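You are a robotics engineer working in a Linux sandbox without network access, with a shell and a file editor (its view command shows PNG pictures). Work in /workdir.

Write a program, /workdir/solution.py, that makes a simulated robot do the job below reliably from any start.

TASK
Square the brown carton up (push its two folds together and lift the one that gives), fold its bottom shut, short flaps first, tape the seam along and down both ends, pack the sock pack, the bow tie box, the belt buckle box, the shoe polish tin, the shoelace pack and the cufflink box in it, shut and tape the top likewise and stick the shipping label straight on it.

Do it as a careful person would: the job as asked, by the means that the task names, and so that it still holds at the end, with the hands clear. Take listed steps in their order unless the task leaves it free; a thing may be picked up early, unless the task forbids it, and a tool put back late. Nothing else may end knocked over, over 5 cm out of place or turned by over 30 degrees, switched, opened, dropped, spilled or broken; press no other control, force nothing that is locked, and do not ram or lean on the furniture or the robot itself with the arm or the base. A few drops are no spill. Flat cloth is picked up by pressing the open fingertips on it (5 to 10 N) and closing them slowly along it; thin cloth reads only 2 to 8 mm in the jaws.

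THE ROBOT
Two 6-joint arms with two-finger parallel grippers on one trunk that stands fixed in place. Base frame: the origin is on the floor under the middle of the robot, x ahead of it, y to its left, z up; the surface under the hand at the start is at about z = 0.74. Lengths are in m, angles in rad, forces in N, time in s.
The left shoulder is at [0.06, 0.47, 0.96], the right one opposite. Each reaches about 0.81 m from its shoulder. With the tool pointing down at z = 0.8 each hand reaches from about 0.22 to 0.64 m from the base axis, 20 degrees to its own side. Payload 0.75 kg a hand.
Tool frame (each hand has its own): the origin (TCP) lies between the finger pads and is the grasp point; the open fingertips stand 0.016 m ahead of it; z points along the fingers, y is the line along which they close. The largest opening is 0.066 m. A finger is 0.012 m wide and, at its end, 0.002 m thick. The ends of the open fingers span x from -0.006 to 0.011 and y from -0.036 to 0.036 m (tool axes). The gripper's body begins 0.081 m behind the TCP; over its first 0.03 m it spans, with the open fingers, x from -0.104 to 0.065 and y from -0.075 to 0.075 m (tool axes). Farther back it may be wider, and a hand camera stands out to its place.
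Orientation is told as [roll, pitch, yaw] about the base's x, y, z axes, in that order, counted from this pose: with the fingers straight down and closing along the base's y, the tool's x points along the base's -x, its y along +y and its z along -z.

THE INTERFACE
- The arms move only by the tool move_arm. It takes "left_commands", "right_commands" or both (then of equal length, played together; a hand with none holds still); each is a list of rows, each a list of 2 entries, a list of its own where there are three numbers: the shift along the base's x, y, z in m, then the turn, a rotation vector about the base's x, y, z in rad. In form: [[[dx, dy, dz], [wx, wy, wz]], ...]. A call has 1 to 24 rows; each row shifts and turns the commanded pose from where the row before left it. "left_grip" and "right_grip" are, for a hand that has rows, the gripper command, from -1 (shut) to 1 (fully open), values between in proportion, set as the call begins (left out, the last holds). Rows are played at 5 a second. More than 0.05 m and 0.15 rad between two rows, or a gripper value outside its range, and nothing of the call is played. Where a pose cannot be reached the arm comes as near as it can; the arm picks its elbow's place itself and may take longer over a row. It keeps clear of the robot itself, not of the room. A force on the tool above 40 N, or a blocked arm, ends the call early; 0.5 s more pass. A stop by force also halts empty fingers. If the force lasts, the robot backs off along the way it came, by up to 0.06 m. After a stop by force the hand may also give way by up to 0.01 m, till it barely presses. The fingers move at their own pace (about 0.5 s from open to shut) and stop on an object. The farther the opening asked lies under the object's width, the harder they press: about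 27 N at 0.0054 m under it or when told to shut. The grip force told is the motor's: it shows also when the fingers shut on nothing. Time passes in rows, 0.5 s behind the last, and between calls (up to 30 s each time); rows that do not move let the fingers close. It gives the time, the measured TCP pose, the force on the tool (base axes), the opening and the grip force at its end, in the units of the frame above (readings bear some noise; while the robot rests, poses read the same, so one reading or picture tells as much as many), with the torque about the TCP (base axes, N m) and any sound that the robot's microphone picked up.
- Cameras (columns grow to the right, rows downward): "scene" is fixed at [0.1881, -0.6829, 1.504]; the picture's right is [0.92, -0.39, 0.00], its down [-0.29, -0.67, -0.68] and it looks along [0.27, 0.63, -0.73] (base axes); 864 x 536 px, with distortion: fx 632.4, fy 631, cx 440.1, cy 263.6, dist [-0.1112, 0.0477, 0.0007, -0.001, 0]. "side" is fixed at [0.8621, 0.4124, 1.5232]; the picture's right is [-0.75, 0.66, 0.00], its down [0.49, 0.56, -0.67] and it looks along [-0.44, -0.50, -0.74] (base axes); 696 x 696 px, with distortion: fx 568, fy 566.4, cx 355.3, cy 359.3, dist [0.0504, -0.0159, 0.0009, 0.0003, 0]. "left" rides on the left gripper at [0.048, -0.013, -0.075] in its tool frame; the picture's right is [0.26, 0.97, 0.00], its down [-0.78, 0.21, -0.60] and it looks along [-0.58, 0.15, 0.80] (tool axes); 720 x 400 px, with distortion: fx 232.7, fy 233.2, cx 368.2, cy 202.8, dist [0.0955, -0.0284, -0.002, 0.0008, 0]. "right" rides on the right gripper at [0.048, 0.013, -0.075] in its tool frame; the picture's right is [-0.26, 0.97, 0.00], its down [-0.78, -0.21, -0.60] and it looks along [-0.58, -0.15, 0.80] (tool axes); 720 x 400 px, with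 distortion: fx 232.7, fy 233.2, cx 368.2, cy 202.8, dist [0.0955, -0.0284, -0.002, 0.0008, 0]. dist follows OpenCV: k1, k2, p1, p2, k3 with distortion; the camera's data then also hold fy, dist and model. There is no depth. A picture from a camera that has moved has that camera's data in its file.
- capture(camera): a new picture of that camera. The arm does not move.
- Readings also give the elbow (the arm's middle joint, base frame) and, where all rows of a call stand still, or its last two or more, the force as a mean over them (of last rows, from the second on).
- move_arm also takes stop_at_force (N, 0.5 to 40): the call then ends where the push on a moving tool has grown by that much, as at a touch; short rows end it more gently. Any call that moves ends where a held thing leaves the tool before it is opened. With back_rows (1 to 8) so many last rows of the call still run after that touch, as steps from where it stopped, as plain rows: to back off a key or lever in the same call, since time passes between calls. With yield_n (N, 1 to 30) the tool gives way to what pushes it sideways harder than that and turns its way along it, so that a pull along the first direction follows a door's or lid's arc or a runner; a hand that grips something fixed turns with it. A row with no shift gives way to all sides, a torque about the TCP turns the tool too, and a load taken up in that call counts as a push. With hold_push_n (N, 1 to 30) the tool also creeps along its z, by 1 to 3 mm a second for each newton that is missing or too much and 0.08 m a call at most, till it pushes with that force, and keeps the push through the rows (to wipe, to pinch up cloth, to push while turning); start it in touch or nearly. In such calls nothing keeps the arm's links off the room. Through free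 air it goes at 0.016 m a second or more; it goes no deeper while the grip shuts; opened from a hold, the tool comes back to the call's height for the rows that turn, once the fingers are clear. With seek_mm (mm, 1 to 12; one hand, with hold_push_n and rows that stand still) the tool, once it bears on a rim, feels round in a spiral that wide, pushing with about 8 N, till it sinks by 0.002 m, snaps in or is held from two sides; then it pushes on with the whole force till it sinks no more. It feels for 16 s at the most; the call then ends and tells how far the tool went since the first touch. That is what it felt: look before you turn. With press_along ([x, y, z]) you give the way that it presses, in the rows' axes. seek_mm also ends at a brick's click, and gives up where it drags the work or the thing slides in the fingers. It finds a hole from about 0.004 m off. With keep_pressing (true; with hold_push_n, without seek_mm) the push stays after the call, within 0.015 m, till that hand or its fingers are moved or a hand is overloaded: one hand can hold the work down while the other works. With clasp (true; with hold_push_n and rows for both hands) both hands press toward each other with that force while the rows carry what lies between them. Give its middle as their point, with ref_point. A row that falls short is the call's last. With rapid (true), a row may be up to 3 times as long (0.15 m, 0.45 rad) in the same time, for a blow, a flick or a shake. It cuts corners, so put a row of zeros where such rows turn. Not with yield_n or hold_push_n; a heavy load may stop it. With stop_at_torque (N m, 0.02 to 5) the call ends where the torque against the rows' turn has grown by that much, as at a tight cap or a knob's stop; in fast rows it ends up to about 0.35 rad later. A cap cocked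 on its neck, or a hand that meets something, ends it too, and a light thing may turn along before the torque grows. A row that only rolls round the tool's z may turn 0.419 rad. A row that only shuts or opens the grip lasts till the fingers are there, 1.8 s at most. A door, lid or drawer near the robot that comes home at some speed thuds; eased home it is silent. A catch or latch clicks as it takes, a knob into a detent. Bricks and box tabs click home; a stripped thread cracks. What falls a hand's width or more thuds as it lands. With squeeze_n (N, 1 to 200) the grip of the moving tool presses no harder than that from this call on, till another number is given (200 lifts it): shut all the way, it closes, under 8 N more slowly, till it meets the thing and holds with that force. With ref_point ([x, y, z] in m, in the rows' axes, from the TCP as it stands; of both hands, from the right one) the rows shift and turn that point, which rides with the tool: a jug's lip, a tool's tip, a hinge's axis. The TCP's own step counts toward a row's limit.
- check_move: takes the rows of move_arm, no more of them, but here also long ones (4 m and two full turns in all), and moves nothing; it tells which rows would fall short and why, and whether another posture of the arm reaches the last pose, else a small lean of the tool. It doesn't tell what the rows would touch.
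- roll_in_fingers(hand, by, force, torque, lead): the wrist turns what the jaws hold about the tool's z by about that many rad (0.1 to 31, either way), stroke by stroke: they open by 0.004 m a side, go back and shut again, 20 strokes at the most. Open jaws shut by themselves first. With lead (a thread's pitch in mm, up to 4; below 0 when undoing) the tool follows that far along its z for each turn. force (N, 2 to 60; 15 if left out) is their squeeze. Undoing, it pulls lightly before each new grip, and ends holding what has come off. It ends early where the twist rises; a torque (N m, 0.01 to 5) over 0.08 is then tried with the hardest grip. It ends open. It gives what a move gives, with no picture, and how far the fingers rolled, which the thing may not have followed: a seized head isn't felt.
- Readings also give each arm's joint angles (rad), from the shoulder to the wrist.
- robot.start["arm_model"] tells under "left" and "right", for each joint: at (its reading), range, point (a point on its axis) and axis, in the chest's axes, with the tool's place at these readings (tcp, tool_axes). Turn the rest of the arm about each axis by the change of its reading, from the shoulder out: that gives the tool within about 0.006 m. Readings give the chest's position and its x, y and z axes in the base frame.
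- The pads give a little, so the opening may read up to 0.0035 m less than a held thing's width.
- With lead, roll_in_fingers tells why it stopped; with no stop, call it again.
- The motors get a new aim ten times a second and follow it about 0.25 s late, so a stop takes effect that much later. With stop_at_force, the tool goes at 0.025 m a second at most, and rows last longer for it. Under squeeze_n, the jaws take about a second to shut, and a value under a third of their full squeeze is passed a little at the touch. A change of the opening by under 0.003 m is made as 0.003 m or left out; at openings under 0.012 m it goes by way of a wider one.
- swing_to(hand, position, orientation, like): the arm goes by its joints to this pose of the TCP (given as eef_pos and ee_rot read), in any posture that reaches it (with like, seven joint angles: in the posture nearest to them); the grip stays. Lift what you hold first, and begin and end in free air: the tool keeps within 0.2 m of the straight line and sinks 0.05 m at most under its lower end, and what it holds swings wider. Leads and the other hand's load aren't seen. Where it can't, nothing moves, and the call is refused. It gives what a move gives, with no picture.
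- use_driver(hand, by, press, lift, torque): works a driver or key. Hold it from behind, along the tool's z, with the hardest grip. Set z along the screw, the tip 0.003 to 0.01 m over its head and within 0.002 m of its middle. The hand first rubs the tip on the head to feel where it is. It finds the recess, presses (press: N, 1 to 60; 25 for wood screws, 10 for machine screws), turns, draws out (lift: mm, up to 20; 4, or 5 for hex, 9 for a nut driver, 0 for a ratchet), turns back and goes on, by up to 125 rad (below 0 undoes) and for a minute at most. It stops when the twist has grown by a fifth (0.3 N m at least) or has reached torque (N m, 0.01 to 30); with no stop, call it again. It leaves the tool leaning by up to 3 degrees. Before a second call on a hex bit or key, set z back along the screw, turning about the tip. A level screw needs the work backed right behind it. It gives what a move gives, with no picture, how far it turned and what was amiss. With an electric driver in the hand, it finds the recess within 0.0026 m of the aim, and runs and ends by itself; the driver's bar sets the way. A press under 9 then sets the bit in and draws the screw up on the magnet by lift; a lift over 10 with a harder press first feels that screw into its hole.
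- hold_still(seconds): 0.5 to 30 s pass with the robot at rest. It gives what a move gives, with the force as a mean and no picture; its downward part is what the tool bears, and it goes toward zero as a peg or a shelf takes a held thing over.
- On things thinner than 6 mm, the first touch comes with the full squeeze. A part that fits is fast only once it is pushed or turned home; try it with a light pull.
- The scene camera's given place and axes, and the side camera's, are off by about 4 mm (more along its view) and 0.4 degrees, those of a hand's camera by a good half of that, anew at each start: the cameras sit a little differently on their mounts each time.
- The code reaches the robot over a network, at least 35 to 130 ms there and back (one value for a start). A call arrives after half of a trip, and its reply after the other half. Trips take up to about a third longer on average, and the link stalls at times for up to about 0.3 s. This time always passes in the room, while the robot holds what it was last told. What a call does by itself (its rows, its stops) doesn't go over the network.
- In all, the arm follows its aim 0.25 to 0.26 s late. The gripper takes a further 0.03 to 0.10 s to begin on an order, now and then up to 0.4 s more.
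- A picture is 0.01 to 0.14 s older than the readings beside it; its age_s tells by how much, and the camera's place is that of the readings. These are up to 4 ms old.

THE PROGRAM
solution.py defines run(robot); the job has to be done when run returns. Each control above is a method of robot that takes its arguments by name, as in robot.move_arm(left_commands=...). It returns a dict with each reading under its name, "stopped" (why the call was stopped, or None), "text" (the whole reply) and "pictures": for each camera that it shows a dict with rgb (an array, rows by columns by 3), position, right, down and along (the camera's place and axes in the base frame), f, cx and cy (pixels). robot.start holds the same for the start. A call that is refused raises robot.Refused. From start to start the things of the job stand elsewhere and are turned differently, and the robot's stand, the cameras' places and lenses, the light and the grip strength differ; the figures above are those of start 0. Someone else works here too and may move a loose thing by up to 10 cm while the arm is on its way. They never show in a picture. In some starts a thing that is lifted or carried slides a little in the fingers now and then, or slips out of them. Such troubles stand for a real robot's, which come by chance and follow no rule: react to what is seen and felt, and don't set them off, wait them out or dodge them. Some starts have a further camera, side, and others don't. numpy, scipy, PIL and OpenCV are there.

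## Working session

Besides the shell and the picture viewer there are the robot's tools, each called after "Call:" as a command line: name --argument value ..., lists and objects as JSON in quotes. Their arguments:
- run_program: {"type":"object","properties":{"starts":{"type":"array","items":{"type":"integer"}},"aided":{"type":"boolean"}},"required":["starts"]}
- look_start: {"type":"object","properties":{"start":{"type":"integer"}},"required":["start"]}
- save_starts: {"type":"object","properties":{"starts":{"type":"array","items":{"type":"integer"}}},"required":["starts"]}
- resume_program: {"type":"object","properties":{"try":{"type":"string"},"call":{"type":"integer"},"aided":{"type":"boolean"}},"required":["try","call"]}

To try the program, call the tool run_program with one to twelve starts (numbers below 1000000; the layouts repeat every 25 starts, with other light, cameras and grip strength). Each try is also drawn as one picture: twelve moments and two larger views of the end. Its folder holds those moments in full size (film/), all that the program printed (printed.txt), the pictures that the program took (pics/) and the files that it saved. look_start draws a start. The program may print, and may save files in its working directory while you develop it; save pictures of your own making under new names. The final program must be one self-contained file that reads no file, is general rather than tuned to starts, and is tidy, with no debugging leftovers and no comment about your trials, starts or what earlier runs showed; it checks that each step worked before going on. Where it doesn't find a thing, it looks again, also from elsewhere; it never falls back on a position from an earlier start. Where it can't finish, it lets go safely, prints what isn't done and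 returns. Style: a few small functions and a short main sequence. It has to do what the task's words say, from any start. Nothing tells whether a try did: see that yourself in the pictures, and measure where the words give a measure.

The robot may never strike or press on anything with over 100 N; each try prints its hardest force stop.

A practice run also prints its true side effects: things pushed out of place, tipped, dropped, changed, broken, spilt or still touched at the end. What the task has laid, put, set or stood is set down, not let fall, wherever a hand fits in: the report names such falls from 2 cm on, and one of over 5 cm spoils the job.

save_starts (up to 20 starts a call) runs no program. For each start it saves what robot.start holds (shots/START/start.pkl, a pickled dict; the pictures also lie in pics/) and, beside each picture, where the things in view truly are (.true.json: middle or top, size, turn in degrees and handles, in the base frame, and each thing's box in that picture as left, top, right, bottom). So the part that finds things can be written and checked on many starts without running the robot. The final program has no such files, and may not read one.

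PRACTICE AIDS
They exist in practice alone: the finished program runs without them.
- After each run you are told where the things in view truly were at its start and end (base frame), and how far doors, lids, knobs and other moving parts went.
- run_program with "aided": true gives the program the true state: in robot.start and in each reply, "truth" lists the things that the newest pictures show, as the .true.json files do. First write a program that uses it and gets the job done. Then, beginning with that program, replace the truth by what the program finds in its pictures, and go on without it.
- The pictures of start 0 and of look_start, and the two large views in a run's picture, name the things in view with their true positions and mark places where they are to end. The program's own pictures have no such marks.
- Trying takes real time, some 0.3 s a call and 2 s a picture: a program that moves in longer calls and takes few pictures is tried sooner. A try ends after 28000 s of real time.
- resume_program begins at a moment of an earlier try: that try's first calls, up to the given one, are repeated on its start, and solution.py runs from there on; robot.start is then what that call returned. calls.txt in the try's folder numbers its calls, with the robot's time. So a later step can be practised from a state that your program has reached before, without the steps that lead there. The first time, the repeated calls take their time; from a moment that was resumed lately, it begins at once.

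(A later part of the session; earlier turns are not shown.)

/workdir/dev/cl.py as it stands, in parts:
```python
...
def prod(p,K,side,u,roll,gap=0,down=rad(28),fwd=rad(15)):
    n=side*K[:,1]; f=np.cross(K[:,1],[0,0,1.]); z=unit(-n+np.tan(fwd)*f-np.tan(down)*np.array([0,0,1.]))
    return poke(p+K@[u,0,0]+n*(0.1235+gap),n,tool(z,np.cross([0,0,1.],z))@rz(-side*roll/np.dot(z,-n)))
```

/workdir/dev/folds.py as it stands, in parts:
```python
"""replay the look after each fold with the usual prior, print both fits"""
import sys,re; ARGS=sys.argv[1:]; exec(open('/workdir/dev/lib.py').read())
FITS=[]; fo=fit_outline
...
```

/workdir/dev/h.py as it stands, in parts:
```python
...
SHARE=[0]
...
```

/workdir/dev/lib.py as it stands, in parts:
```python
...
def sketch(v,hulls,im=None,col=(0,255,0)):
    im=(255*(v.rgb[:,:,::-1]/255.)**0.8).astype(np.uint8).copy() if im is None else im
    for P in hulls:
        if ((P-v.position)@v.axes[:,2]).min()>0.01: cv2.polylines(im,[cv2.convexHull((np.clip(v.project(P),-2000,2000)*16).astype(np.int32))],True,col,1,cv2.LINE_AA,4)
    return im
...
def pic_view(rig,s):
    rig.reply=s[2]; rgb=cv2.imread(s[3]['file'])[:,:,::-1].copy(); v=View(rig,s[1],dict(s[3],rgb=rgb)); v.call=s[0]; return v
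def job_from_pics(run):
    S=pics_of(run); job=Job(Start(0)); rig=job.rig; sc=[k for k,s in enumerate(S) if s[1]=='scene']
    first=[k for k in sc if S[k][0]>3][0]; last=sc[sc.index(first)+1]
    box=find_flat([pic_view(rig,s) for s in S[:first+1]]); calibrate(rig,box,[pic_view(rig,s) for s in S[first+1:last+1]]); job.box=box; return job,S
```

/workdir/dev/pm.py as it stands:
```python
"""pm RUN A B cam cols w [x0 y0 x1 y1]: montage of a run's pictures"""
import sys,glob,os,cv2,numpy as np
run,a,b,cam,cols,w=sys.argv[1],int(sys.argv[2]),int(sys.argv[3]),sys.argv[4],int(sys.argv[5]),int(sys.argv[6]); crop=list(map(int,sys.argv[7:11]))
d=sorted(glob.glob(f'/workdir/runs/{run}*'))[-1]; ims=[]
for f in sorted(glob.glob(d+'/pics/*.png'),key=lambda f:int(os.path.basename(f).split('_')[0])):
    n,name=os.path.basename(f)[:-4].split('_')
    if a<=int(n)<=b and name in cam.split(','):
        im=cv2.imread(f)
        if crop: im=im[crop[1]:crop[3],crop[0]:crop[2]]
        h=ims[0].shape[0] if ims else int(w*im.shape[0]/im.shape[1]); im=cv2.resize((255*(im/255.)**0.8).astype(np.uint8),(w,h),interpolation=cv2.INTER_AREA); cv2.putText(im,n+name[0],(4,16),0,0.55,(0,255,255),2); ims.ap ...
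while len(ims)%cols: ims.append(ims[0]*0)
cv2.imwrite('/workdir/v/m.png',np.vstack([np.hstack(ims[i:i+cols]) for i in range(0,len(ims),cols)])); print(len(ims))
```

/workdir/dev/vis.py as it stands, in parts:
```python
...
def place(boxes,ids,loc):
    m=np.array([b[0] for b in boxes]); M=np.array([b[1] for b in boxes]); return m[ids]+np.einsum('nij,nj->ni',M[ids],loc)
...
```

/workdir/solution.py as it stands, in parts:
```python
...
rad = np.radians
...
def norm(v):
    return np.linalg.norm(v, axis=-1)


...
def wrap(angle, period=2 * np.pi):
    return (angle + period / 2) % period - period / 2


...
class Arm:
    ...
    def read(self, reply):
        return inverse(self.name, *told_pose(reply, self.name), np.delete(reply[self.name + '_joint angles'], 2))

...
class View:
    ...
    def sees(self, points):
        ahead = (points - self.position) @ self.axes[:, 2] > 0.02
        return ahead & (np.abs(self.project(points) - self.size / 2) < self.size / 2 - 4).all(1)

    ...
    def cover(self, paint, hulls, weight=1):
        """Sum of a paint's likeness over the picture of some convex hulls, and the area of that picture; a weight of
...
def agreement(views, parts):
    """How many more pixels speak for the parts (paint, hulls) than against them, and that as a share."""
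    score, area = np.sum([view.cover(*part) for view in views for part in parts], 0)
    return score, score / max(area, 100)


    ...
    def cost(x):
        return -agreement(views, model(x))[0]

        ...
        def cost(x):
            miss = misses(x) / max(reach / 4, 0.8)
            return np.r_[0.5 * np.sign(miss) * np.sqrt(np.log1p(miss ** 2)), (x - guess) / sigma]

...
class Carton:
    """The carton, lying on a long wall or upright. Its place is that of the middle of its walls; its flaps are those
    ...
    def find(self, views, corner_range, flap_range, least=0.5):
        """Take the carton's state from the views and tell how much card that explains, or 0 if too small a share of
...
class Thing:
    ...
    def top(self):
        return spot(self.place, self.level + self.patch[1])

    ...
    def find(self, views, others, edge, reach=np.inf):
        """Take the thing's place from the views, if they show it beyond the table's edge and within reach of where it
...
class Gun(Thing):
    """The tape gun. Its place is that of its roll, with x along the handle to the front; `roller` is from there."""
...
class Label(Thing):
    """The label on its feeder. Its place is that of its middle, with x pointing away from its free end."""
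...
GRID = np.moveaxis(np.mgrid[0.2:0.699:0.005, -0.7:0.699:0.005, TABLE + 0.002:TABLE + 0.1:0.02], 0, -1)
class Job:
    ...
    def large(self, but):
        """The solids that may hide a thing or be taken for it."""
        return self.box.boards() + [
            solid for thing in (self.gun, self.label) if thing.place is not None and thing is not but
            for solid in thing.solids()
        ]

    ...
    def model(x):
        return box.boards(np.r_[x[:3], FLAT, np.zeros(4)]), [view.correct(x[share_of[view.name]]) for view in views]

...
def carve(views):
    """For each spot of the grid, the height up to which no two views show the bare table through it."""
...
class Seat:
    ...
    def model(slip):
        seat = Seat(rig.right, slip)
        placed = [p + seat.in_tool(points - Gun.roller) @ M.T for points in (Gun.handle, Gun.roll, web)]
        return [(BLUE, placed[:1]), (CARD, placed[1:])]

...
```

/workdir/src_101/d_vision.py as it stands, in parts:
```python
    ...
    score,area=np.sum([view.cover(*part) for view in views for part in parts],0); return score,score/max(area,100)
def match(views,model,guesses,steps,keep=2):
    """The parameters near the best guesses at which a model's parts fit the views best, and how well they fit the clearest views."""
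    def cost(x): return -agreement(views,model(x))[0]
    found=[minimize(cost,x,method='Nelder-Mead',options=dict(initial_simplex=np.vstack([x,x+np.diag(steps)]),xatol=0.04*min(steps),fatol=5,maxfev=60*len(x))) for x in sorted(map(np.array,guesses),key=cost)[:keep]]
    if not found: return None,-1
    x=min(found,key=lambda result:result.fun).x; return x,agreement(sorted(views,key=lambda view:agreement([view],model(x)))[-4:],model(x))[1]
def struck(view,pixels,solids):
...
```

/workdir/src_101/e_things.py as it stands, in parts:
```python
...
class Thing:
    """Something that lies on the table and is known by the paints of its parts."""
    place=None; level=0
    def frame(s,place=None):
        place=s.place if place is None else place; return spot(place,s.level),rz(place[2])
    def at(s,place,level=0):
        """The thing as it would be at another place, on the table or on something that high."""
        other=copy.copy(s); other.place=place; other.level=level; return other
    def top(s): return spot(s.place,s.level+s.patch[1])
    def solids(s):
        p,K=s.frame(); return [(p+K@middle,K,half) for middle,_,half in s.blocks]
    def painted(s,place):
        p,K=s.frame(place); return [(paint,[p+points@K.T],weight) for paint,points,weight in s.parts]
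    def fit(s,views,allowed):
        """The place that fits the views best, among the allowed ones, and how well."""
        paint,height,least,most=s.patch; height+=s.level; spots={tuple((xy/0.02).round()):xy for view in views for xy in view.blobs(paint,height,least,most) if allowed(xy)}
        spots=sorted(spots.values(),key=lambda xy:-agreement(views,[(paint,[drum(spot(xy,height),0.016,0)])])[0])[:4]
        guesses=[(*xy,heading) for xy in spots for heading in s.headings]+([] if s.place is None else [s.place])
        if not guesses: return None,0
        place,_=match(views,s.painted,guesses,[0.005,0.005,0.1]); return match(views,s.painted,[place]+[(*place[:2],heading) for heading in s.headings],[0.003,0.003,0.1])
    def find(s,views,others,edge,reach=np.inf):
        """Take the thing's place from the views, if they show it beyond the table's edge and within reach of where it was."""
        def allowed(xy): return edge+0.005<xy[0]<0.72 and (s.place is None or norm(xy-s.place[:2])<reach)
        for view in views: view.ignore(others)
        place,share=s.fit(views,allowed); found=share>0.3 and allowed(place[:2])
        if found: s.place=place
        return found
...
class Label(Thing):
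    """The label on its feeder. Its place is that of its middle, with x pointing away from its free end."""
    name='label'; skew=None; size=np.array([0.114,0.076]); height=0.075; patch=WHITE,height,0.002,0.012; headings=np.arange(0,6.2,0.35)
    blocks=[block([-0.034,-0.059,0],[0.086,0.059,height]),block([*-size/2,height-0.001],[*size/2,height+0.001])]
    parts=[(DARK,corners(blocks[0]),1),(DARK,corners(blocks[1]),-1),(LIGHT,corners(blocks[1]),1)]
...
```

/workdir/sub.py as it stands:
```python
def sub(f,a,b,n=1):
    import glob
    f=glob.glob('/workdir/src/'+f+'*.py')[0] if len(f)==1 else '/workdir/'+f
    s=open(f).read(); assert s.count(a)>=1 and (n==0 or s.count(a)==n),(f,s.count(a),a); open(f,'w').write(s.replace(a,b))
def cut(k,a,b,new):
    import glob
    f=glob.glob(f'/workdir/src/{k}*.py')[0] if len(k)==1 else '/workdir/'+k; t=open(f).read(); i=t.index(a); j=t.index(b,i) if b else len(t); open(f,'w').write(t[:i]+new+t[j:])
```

```bash
cd /workdir && cat runs/102_start231/solution.py && cp runs/102_start231/solution.py solution.py && python3 - <<'E'
exec(open('/workdir/sub.py').read())
sub('d','''def match(views,model,guesses,steps,keep=2):''','''def joint_agreement(views,parts):
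    """The same for a thing that needs both its paints: where a view shows only one of them, it speaks for nothing."""
    covers=np.array([[np.sum([view.cover(*part) for part in parts if part[0]==paint],0) for paint in {part[0] for part in parts}] for view in views])
    score=2*np.sqrt(np.maximum(covers[:,:,0],0).prod(1)).sum(); return score,score/max(covers[:,:,1].sum(),100)
def match(views,model,guesses,steps,keep=2,judge=agreement):''')
sub('d','''def cost(x): return -agreement(views,model(x))[0]''','''def cost(x): return -judge(views,model(x))[0]''')
sub('d','''return x,agreement(sorted(views,key=lambda view:agreement([view],model(x)))[-4:],model(x))[1]''','''return x,judge(sorted(views,key=lambda view:judge([view],model(x)))[-4:],model(x))[1]''')
sub('e','''    place=None; level=0
''','''    place=None; level=0; judge=staticmethod(agreement)
''')
sub('e','''place,_=match(views,s.painted,guesses,[0.005,0.005,0.1]); return match(views,s.painted,[place]+[(*place[:2],heading) for heading in s.headings],[0.003,0.003,0.1])''','''place,_=match(views,s.painted,guesses,[0.005,0.005,0.1],judge=s.judge); return match(views,s.painted,[place]+[(*place[:2],heading) for heading in s.headings],[0.003,0.003,0.1],judge=s.judge)''')
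sub('e','''headings=np.arange(0,6.2,0.35)
''','''headings=np.arange(0,6.2,0.35); judge=staticmethod(joint_agreement)
''')
E
cat dev/h.py | head -60
cat > dev/lab.py <<'E'
exec(open('/workdir/dev/lib.py').read())
import time
for run in sys.argv[1:]:
    job,S=job_from_pics(run); rig=job.rig; sc=[k for k,s in enumerate(S) if s[1]=='scene']
    first=[k for k in sc if S[k][0]>3][0]; last=sc[sc.index(first)+1]; nxt=sc[sc.index(first)+2]
    V=[pic_view(rig,s) for s in S[first+1:min(last+15,nxt)]]
    heights=carve(V); job.edge=GRID[np.argmax((heights[:,40:-40]==0).mean(1)>0.3),0,0,0]; job.gun,job.label=Gun(),Label(); job.goods=[]
    job.gun.find(V,job.large(job.gun),job.edge); out=[]
    old=Label(); old.judge=agreement; job.label=old; ok0=old.find(V,job.large(old),job.edge); s0=SHARE[0]
    new=Label(); job.label=new; ok1=new.find(V,job.large(new),job.edge); s1=SHARE[0]
    print(run,'survey',ok0,ok1,round(s0,2),round(s1,2),old.place.round(3),'diff mm/deg',np.round(wrap(new.place-old.place)*[1000,1000,57.3],1),flush=True)
    job.box=Carton([0.383,-0.076,rad(56.5)],True,True); job.box.flaps[:]=90; home=new.place.copy(); sets=[]
    for k in range(len(S)-3):
        if S[k][0]>900 and [s[1] for s in S[k:k+3]]==['left','left','scene'] and norm(np.array(S[k][3]['position'])[:2]-home[:2])<0.22 and S[k][3]['position'][2]>1.1 and pic_view(rig,S[k]).sees(new.top()[None]).all() and abs(S[k][3]['position'][2]-new.top()[2]-0.32)<0.012: sets.append(S[k:k+3])
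    if not sets: print('   no relook'); continue
    pickle.dump((rig.left.errors,rig.right.errors,rig.scene_errors,home,job.gun.place,job.edge,sets[0]),open(f'/tmp/lab_{run}.pkl','wb'))
    W=[pic_view(rig,s) for s in sets[0]]
    for shift in ((0,0,0),(0.07,0.07,0.3),(-0.07,0.07,-0.4),(0,-0.1,0)):
        row=[]
        for judge in (agreement,joint_agreement):
            L=Label(); L.judge=judge; L.place=home+shift; job.label=L; ok=L.find(W,job.large(L),job.edge,0.14); row.append((bool(ok),round(SHARE[0],2),np.round(wrap(L.place-home)*[1000,1000,57.3],1).tolist()))
        print('   ',sets[0][0][0],shift,*row,flush=True)
E
(python3 dev/lab.py $(ls runs | grep '^101_') > /tmp/lab101.txt 2>&1 &) ; (python3 dev/lab.py $(ls runs | grep '^096_') > /tmp/lab096.txt 2>&1 &) ; sleep 1
```

```text
def run(robot):
    print(robot.start['text'][:1500])
    for cam in ('scene','left','right'): r=robot.capture(camera=cam)
    print([ (t['name'],t.get('centre'),t.get('yaw'),t.get('tilt')) for t in r.get('truth',[]) if 'gun' in t['name']])
# ---- dev harness
import sys, os, pickle, json, glob, time, traceback
LOG=open('log.txt','w'); np.set_printoptions(precision=3,suppress=True,linewidth=220); deg=np.degrees
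def log(*a): print(*a,file=LOG); LOG.flush()
TRUTH={}; FRESH={}; COUNT=[0]; _call=Rig.call
def _logged(s,name,**kw):
    try: r=_call(s,name,**kw)
    except s.robot.Refused as e: COUNT[0]+=1; log(COUNT[0],'!! refused',name,str(e)[:150]); raise
    COUNT[0]+=1
    for t in r.get('truth',[]): TRUTH[t['name']]=t; FRESH[t['name']]=COUNT[0]
    for h,a in s.arms.items():
        if h+'_commands' in kw or kw.get('hand')==h:
            q=a.read(r); p,M=a.pose(q); p0,M0=a.pose()
            log(COUNT[0],name[0],h[0],'at',p,'err',np.round((p-p0)*1000).astype(int),'rot',np.round(turn_of(M@M0.T)*1000).astype(int),'push',np.round(a.push,1),'w',r[h+'_width'],'q',np.round(q,2),'F',r[h+'_force'])
    extra=[l for l in r['text'].split('\n') if l and not l.startswith(('left_','right_','chest','clock','left joints allow','right joints allow','stops so far'))]
    if extra==['heard: rip']: log('   rip')
    elif extra: log('   !!',COUNT[0],str(extra)[:200])
    return r
Rig.call=_logged
def now(n): return TRUTH[n] if n in TRUTH and COUNT[0]-FRESH[n]<25 else None
def true_box():
    f=lambda *ns:' '.join(('%.0f'%now('brown carton '+n)['now'] if now('brown carton '+n) else '.') for n in ns); c=now('brown carton'); W=('front','left','back','right')
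    return f"{c and (c['centre'],c['yaw'],c['tilt'])} wall {f('right wall')} bot {f(*[w+' bottom flap' for w in W])} top {f(*[w+' top flap' for w in W])}"
def watch(name,after,owner=None):
    f=getattr(owner,name) if owner else globals().get(name)
    if f is None: return
    def g(*a,**k):
        t=time.process_time(); out=f(*a,**k)
        try: after(out,time.process_time()-t,*a,**k)
        except Exception as e: log('## watch failed',name,repr(e))
        return out
    setattr(owner,name,g) if owner else globals().__setitem__(name,g)
SHARE=[0]
watch('fit_outline',lambda out,t,*a:SHARE.__setitem__(0,out[1]))
def box_error(box):
    c=now('brown carton')
    if not c: return ''
    m=min((b[0] for b in box.boards()[::6]),key=lambda m:norm(m-c['centre'])); return f"ERR {np.round((m-c['centre'])*1000).astype(int)} {wrap(deg(box.place[2])-c['yaw']-90,180):.1f}"
watch('find',lambda out,t,box,views,*a:log('##',COUNT[0],'box',int(out),'U' if box.upright else 'L',f'{SHARE[0]:.2f} {t:.0f}s',box.place[:2],f'{deg(box.place[2]):.1f} c{deg(box.corner):.0f}',np.round(box.flaps).astype(int),box_error(box),'|',true_box()),Carton)
watch('calibrate',lambda out,t,rig,box,views:log('##',COUNT[0],'cal',out,f'{SHARE[0]:.2f} {t:.0f}s n={len(views)}',box.place,box_error(box),'\n',*[f'{np.round(e*1000).astype(int)}\n' for e in (rig.left.errors,rig.right.errors,rig.scene_errors)]))
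if os.path.exists('/workdir/dev/h2.py'): exec(open('/workdir/dev/h2.py').read())
class Pickler(pickle.Pickler):
    def persistent_id(s,o):
        if isinstance(o,type) and o.__name__ in globals() and globals()[o.__name__] is o and o.__name__!='Rotation': return o.__name__
class Unpickler(pickle.Unpickler):
    def persistent_load(s,n): return globals()[n]
def checkpoint(job,k):
    rig=job.rig; robot,reply=rig.robot,rig.reply; rig.robot=None; rig.reply={a:b for a,b in reply.items() if a!='pictures'}; views=job.__dict__.pop('views',None)
    with open(f'ck_{k}.pkl','wb') as f: Pickler(f).dump((COUNT[0],job,TRUTH,FRESH))
    rig.robot,rig.reply=robot,reply
def restore(run,k):
    with open(sorted(glob.glob(f'/workdir/runs/{run}*/ck_{k}.pkl'))[0],'rb') as f: COUNT[0],job,T,F=Unpickler(f).load()
    TRUTH.update(T); FRESH.update(F)
    job.rig.heard=''; job.__dict__.setdefault('shaken',False)
    if not hasattr(job.rig,'greys'): job.rig.greys={n:table_grey(cv2.imread(glob.glob(f'/workdir/runs/{run}*/pics/000_{n}.png')[0])[:,:,::-1].copy()) for n in ('scene',*SIDE)}
    for g in job.goods: g.__dict__.update({k:v for n in shopping_list() if n.name==g.name for k,v in n.__dict__.items()})
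    return job
_shoot=Rig.shoot; SHOTS=[]
def _kept(s,name):
    r=s.robot.capture(camera=name); COUNT[0]+=1; log(COUNT[0],'capture',name); c=r['pictures'][name]
```

Call:
resume_program --try "101_start231" --call 410 --aided true

```text
start 231: the program ran to its end; ended at 866 s after 3 calls; force stops 0; side effects: prize carton back bottom is still touched; prize carton front bottom is still touched; picture: runs/103_start231/film.png
truly, at the start (base frame, m): brown carton middle [0.386, -0.121, 0.742], turned -79.0 degrees; sock pack middle [0.336, 0.082, 0.759], turned 123.0 degrees; brown carton inside top [0.34, -0.13, 0.828], turned -79.0 degrees; bow tie box middle [0.462, 0.098, 0.753], turned -94.0 degrees; belt buckle box middle [0.444, 0.243, 0.752], turned -89.0 degrees; shoe polish tin middle [0.564, 0.219, 0.751], turned -71.0 degrees; shoelace pack middle [0.567, 0.129, 0.75], turned 35.0 degrees; cufflink box middle [0.336, 0.225, 0.755], turned -75.0 degrees; shipping label middle [0.681, 0.146, 0.815], turned -80.0 degrees; brown carton left bottom flap middle [0.288, -0.104, 0.749], turned to 0.0 degrees (shut 90.0, open 0.0); brown carton front bottom flap middle [0.291, -0.14, 0.742], turned to 0.0 degrees (shut 90.0, open 0.0); small sail middle [0.405, 0.331, 0.779], turned -90.0 degrees; brown carton left wall middle [0.379, -0.087, 0.749], turned to 2.0 degrees (shut 90.0, open 0.0); small sail middle [0.405, 0.386, 0.779], turned -90.0 degrees; brown carton back bottom flap middle [0.324, -0.306, 0.752], turned to 0.0 degrees (shut 90.0, open 0.0); brown carton left top flap middle [0.47, -0.069, 0.749], turned to 0.0 degrees (shut 90.0, open 0.0)
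truly, at the end (base frame, m): brown carton middle [0.333, -0.148, 0.879], turned -34.0 degrees; sock pack middle [0.313, 0.145, 0.759], turned 178.0 degrees; brown carton inside top [0.381, -0.075, 0.926], turned -34.0 degrees; bow tie box middle [0.456, 0.135, 0.753], turned -15.0 degrees; belt buckle box middle [0.444, 0.243, 0.752], turned -89.0 degrees; shoe polish tin middle [0.564, 0.219, 0.751], turned -71.0 degrees; shoelace pack middle [0.567, 0.129, 0.75], turned 35.0 degrees; shipping label middle [0.681, 0.146, 0.815], turned -80.0 degrees; brown carton left bottom flap middle [0.316, -0.032, 0.923], turned to 96.8 degrees (shut 90.0, open 0.0); brown carton left wall middle [0.28, -0.008, 0.879], turned to 89.7 degrees (shut 90.0, open 0.0); brown carton back bottom flap middle [0.407, -0.038, 0.944], turned to 74.1 degrees (shut 90.0, open 0.0); brown carton front bottom flap middle [0.356, -0.113, 0.944], turned to 74.2 degrees (shut 90.0, open 0.0); brown carton back wall middle [0.43, -0.003, 0.879], turned to 90.3 degrees (shut 90.0, open 0.0); brown carton right bottom flap middle [0.447, -0.119, 0.924], turned to 95.4 degrees (shut 90.0, open 0.0); brown carton left top flap middle [0.28, -0.008, 0.787], turned to 0.0 degrees (shut 90.0, open 0.0); brown carton back top flap middle [0.43, -0.003, 0.783], turned to -0.1 degrees (shut 90.0, open 0.0)
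truly, parts that move: brown carton left bottom flap turns from 90 (shut) to 0 (open) degrees: 0 at the start, 0 to 163.3 on the way, 96.8 at the end; brown carton front bottom flap turns from 90 (shut) to 0 (open) degrees: 0 at the start, -38.6 to 90.7 on the way, 74.2 at the end; brown carton left wall turns from 90 (shut) to 0 (open) degrees: 2 at the start, 2 to 135 on the way, 89.7 at the end; brown carton back bottom flap turns from 90 (shut) to 0 (open) degrees: 0 at the start, -43.3 to 90.7 on the way, 74.1 at the end; brown carton left top flap turns from 90 (shut) to 0 (open) degrees: 0 at the start, 0 to 0 on the way, 0 at the end; brown carton back wall turns from 90 (shut) to 0 (open) degrees: 178 at the start, 45 to 178 on the way, 90.3 at the end; brown carton right wall turns from 90 (shut) to 0 (open) degrees: 2 at the start, 2 to 135 on the way, 90.1 at the end; brown carton right bottom flap turns from 90 (shut) to 0 (open) degrees: -0 at the start, -0 to 161.3 on the way, 95.4 at the end
clock: 865.5
left_eef_pos: [0.3062, -0.0339, 0.9679]
left_ee_rot: [0.066, -0.845, -0.682]
left_force: [0.4, -6.1, 1.3]
left_moment: [0.03, 0.03, 0.06]
left_width: 0.066
left_grip_force: 0.2
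left_joint angles: [1.288, 0.363, 0.0, 1.616, -0.901, 0.656, 1.229]
left_elbow: [0.1051, 0.3139, 1.219]
right_eef_pos: [0.5571, -0.1935, 1.1045]
right_ee_rot: [0.249, -0.855, 0.745]
right_force: [-3.9, -0.2, -1.9]
right_moment: [0.05, -0.11, -0.01]
right_width: 0.0
right_grip_force: 22.9
right_joint angles: [0.323, 0.302, 0.0, 1.258, 0.686, 0.977, -0.752]
right_elbow: [0.1988, -0.424, 1.229]
left joints allow a turn about the tool's z of: [4.189, -1.745]
chest position: [-0.0001, 0.0001, 0.9602]
chest axes: [[1.0, 0.0, 0.0], [0.0, 1.0, 0.0], [0.0, 0.0, 1.0]]
[]
```

```bash
cd /workdir && cp final_101.py solution.py; ls runs/103_start231/pics; python3 dev/pm.py 103_start231 0 9999 scene,left,right 2 800; cat /tmp/lab101.txt /tmp/lab096.txt; sed -n 360,412p runs/101_start231/calls.txt | tr '\n' ';'
```

```text
460_scene.json
460_scene.png
461_left.json
461_left.png
462_right.json
462_right.png
4
101_start225 survey True True 0.96 0.96 [0.636 0.173 6.278] diff mm/deg [-0.2  0.2  0.3]
    1131 (0, 0, 0) (True, np.float64(0.96), [1.4, 1.2, -0.8]) (True, np.float64(0.96), [1.4, 1.0, -0.8])
    1131 (0.07, 0.07, 0.3) (True, np.float64(0.96), [1.4, 1.2, -0.8]) (True, np.float64(0.96), [1.3, 1.0, -0.8])
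    1131 (-0.07, 0.07, -0.4) (True, np.float64(0.96), [1.4, 1.2, -0.8]) (True, np.float64(0.96), [1.3, 1.0, -0.8])
    1131 (0, -0.1, 0) (True, np.float64(0.96), [1.4, 1.2, -0.8]) (True, np.float64(0.96), [1.3, 1.0, -0.8])
101_start226 survey True True 0.94 0.94 [0.649 0.138 0.138] diff mm/deg [-0.1  0.3  0.3]
   no relook
101_start227 survey True True 0.81 0.81 [ 0.592  0.042 -0.118] diff mm/deg [-0.4 -0.2  0.5]
   no relook
101_start228 survey True True 0.91 0.91 [0.624 0.098 0.166] diff mm/deg [-0.   0.2 -0.1]
   no relook
101_start229 survey True True 0.96 0.96 [0.634 0.111 0.254] diff mm/deg [-0.6  0.1  0.3]
   no relook
101_start230 survey True True 0.97 0.97 [ 0.618  0.142 -0.061] diff mm/deg [-0.1 -0.   0. ]
    1114 (0, 0, 0) (True, np.float64(0.97), [0.6, 1.4, 0.1]) (True, np.float64(0.97), [0.8, 1.4, -0.1])
    1114 (0.07, 0.07, 0.3) (True, np.float64(0.97), [0.6, 1.4, 0.1]) (True, np.float64(0.97), [0.7, 1.4, 0.0])
    1114 (-0.07, 0.07, -0.4) (True, np.float64(0.97), [0.6, 1.4, 0.1]) (True, np.float64(0.97), [0.7, 1.4, 0.0])
    1114 (0, -0.1, 0) (True, np.float64(0.97), [0.6, 1.4, 0.1]) (True, np.float64(0.97), [0.7, 1.4, 0.0])
101_start231 survey True True 0.76 0.76 [0.682 0.143 0.155] diff mm/deg [-0.3  0.   0.1]
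   no relook
101_start232 survey True True 0.95 0.95 [ 0.589  0.12  -0.013] diff mm/deg [0.2 0.5 0.3]
    1160 (0, 0, 0) (True, np.float64(0.95), [1.2, 0.2, -0.5]) (True, np.float64(0.95), [1.0, 0.0, -1.0])
    1160 (0.07, 0.07, 0.3) (True, np.float64(0.95), [1.2, 0.3, -0.5]) (True, np.float64(0.95), [1.0, 0.0, -1.0])
    1160 (-0.07, 0.07, -0.4) (True, np.float64(0.95), [1.2, 0.3, -0.5]) (True, np.float64(0.95), [1.0, 0.0, -1.0])
    1160 (0, -0.1, 0) (True, np.float64(0.95), [1.2, 0.3, -0.5]) (True, np.float64(0.95), [1.0, 0.0, -1.0])
101_start233 survey True True 0.97 0.97 [0.589 0.122 0.005] diff mm/deg [-0.   0.2  0.1]
    1062 (0, 0, 0) (True, np.float64(0.97), [1.1, 0.1, 0.2]) (True, np.float64(0.97), [1.1, 0.1, -0.3])
    1062 (0.07, 0.07, 0.3) (True, np.float64(0.97), [1.1, 0.2, -0.1]) (True, np.float64(0.97), [1.2, 0.1, -0.3])
    1062 (-0.07, 0.07, -0.4) (True, np.float64(0.97), [1.1, 0.2, -0.1]) (True, np.float64(0.97), [1.2, 0.1, -0.3])
    1062 (0, -0.1, 0) (True, np.float64(0.97), [1.1, 0.2, -0.1]) (True, np.float64(0.97), [1.2, 0.1, -0.3])
101_start234 survey True True 0.97 0.97 [ 0.638 -0.086  0.076] diff mm/deg [-0.5  0.   0. ]
096_start202 survey True True 0.84 0.84 [0.592 0.042 6.167] diff mm/deg [-0.8  0.1 -0.5]
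   no relook
096_start203 survey True True 0.93 0.93 [0.629 0.092 0.158] diff mm/deg [-0.3 -0.1  0.1]
   no relook
096_start204 survey True True 0.96 0.96 [0.633 0.116 0.254] diff mm/deg [-0.2  0.7  0.4]
   no relook
096_start205 survey True True 0.96 0.96 [ 0.613  0.134 -0.077] diff mm/deg [0.2 0.5 0.3]
    1087 (0, 0, 0) (True, np.float64(0.96), [-0.0, 1.0, -0.5]) (True, np.float64(0.96), [0.8, 0.8, -0.2])
    1087 (0.07, 0.07, 0.3) (True, np.float64(0.96), [-0.0, 1.1, -0.6]) (True, np.float64(0.96), [0.8, 0.8, -0.2])
    1087 (-0.07, 0.07, -0.4) (True, np.float64(0.96), [-0.0, 1.1, -0.6]) (True, np.float64(0.96), [0.8, 0.8, -0.2])
    1087 (0, -0.1, 0) (True, np.float64(0.96), [-0.0, 1.1, -0.6]) (True, np.float64(0.96), [0.8, 0.8, -0.2])
096_start206 survey True True 0.79 0.79 [0.68  0.141 0.16 ] diff mm/deg [-0.3  0.2  0.4]
   no relook
096_start207 survey True True 0.95 0.95 [ 0.588  0.121 -0.006] diff mm/deg [0.4 0.2 0.5]
    1087 (0, 0, 0) (True, np.float64(0.95), [-0.2, 0.6, -0.7]) (True, np.float64(0.95), [-0.1, 0.3, -0.1])
    1087 (0.07, 0.07, 0.3) (True, np.float64(0.95), [-0.2, 0.8, -0.7]) (True, np.float64(0.95), [-0.1, 0.3, -0.1])
    1087 (-0.07, 0.07, -0.4) (True, np.float64(0.95), [-0.2, 0.8, -0.7]) (True, np.float64(0.95), [-0.1, 0.3, -0.1])
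    1087 (0, -0.1, 0) (True, np.float64(0.95), [-0.2, 0.8, -0.7]) (True, np.float64(0.95), [-0.1, 0.3, -0.1])
096_start208 survey True True 0.97 0.97 [ 0.593  0.123 -0.009] diff mm/deg [-0.1  0.2  0.3]
    1226 (0, 0, 0) (True, np.float64(0.97), [0.9, -0.1, -0.4]) (True, np.float64(0.97), [0.3, -0.2, -0.7])
    1226 (0.07, 0.07, 0.3) (True, np.float64(0.97), [0.3, -0.2, -0.7]) (True, np.float64(0.97), [0.2, -0.2, -0.8])
    1226 (-0.07, 0.07, -0.4) (True, np.float64(0.97), [0.3, -0.2, -0.7]) (True, np.float64(0.97), [0.2, -0.2, -0.8])
    1226 (0, -0.1, 0) (True, np.float64(0.97), [0.3, -0.2, -0.7]) (True, np.float64(0.97), [0.2, -0.2, -0.8])
096_start210 survey True True 0.84 0.84 [0.669 0.157 0.08 ] diff mm/deg [-0.4  0.3  0.4]
   no relook
096_start211 survey True True 0.97 0.97 [0.637 0.175 0.001] diff mm/deg [0.1 0.1 0.1]
    1021 (0, 0, 0) (True, np.float64(0.97), [-1.2, 0.4, -0.4]) (True, np.float64(0.97), [-1.0, 0.3, -0.9])
    1021 (0.07, 0.07, 0.3) (True, np.float64(0.97), [-1.2, 0.7, -0.6]) (True, np.float64(0.97), [-0.8, 0.4, -0.8])
    1021 (-0.07, 0.07, -0.4) (True, np.float64(0.97), [-1.2, 0.7, -0.6]) (True, np.float64(0.97), [-0.8, 0.4, -0.8])
    1021 (0, -0.1, 0) (True, np.float64(0.97), [-1.2, 0.7, -0.6]) (True, np.float64(0.97), [-0.8, 0.4, -0.8])
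096_start212 survey True True 0.92 0.92 [ 0.609  0.134 -0.011] diff mm/deg [-0.   0.1 -0. ]
    1123 (0, 0, 0) (True, np.float64(0.92), [1.3, -0.1, -0.1]) (True, np.float64(0.92), [1.5, -0.2, -0.5])
    1123 (0.07, 0.07, 0.3) (True, np.float64(0.92), [1.3, -0.1, -0.2]) (True, np.float64(0.92), [1.5, -0.2, -0.5])
    1123 (-0.07, 0.07, -0.4) (True, np.float64(0.92), [1.3, -0.1, -0.2]) (True, np.float64(0.92), [1.5, -0.2, -0.5])
    1123 (0, -0.1, 0) (True, np.float64(0.92), [1.3, -0.1, -0.2]) (True, np.float64(0.92), [1.5, -0.2, -0.5])
360 766.6 s move_arm;361 767.5 s move_arm;362 768.3 s move_arm;363 769.2 s move_arm;364 770.3 s move_arm;365 771.2 s move_arm;366 775.9 s hold_still;367 778.8 s move_arm;368 781.3 s move_arm;369 781.4 s capture;370 785.1 s move_arm;371 785.2 s capture;372 790.8 s move_arm;373 792.2 s move_arm;374 795.3 s move_arm;375 795.5 s capture;376 799.9 s move_arm;377 800.1 s capture;378 805.6 s move_arm;379 806.5 s move_arm;380 806.6 s capture;381 810.9 s move_arm;382 816.7 s move_arm;383 819.0 s move_arm;384 820.1 s move_arm;385 821.1 s move_arm;386 822.2 s move_arm;387 823.2 s move_arm;388 824.1 s move_arm;389 824.9 s move_arm;390 825.1 s capture;391 825.3 s capture;392 825.5 s capture;393 829.7 s move_arm;394 835.4 s move_arm;395 837.0 s move_arm;396 837.2 s capture;397 837.4 s capture;398 838.9 s move_arm;399 841.0 s move_arm;400 842.9 s move_arm;401 844.9 s move_arm;402 849.9 s move_arm;403 855.3 s move_arm;404 860.0 s move_arm;405 861.4 s move_arm;406 861.6 s capture;407 861.8 s capture;408 863.5 s move_arm;409 864.6 s move_arm;410 865.5 s move_arm;411 867.0 s move_arm;412 867.8 s move_arm;
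```

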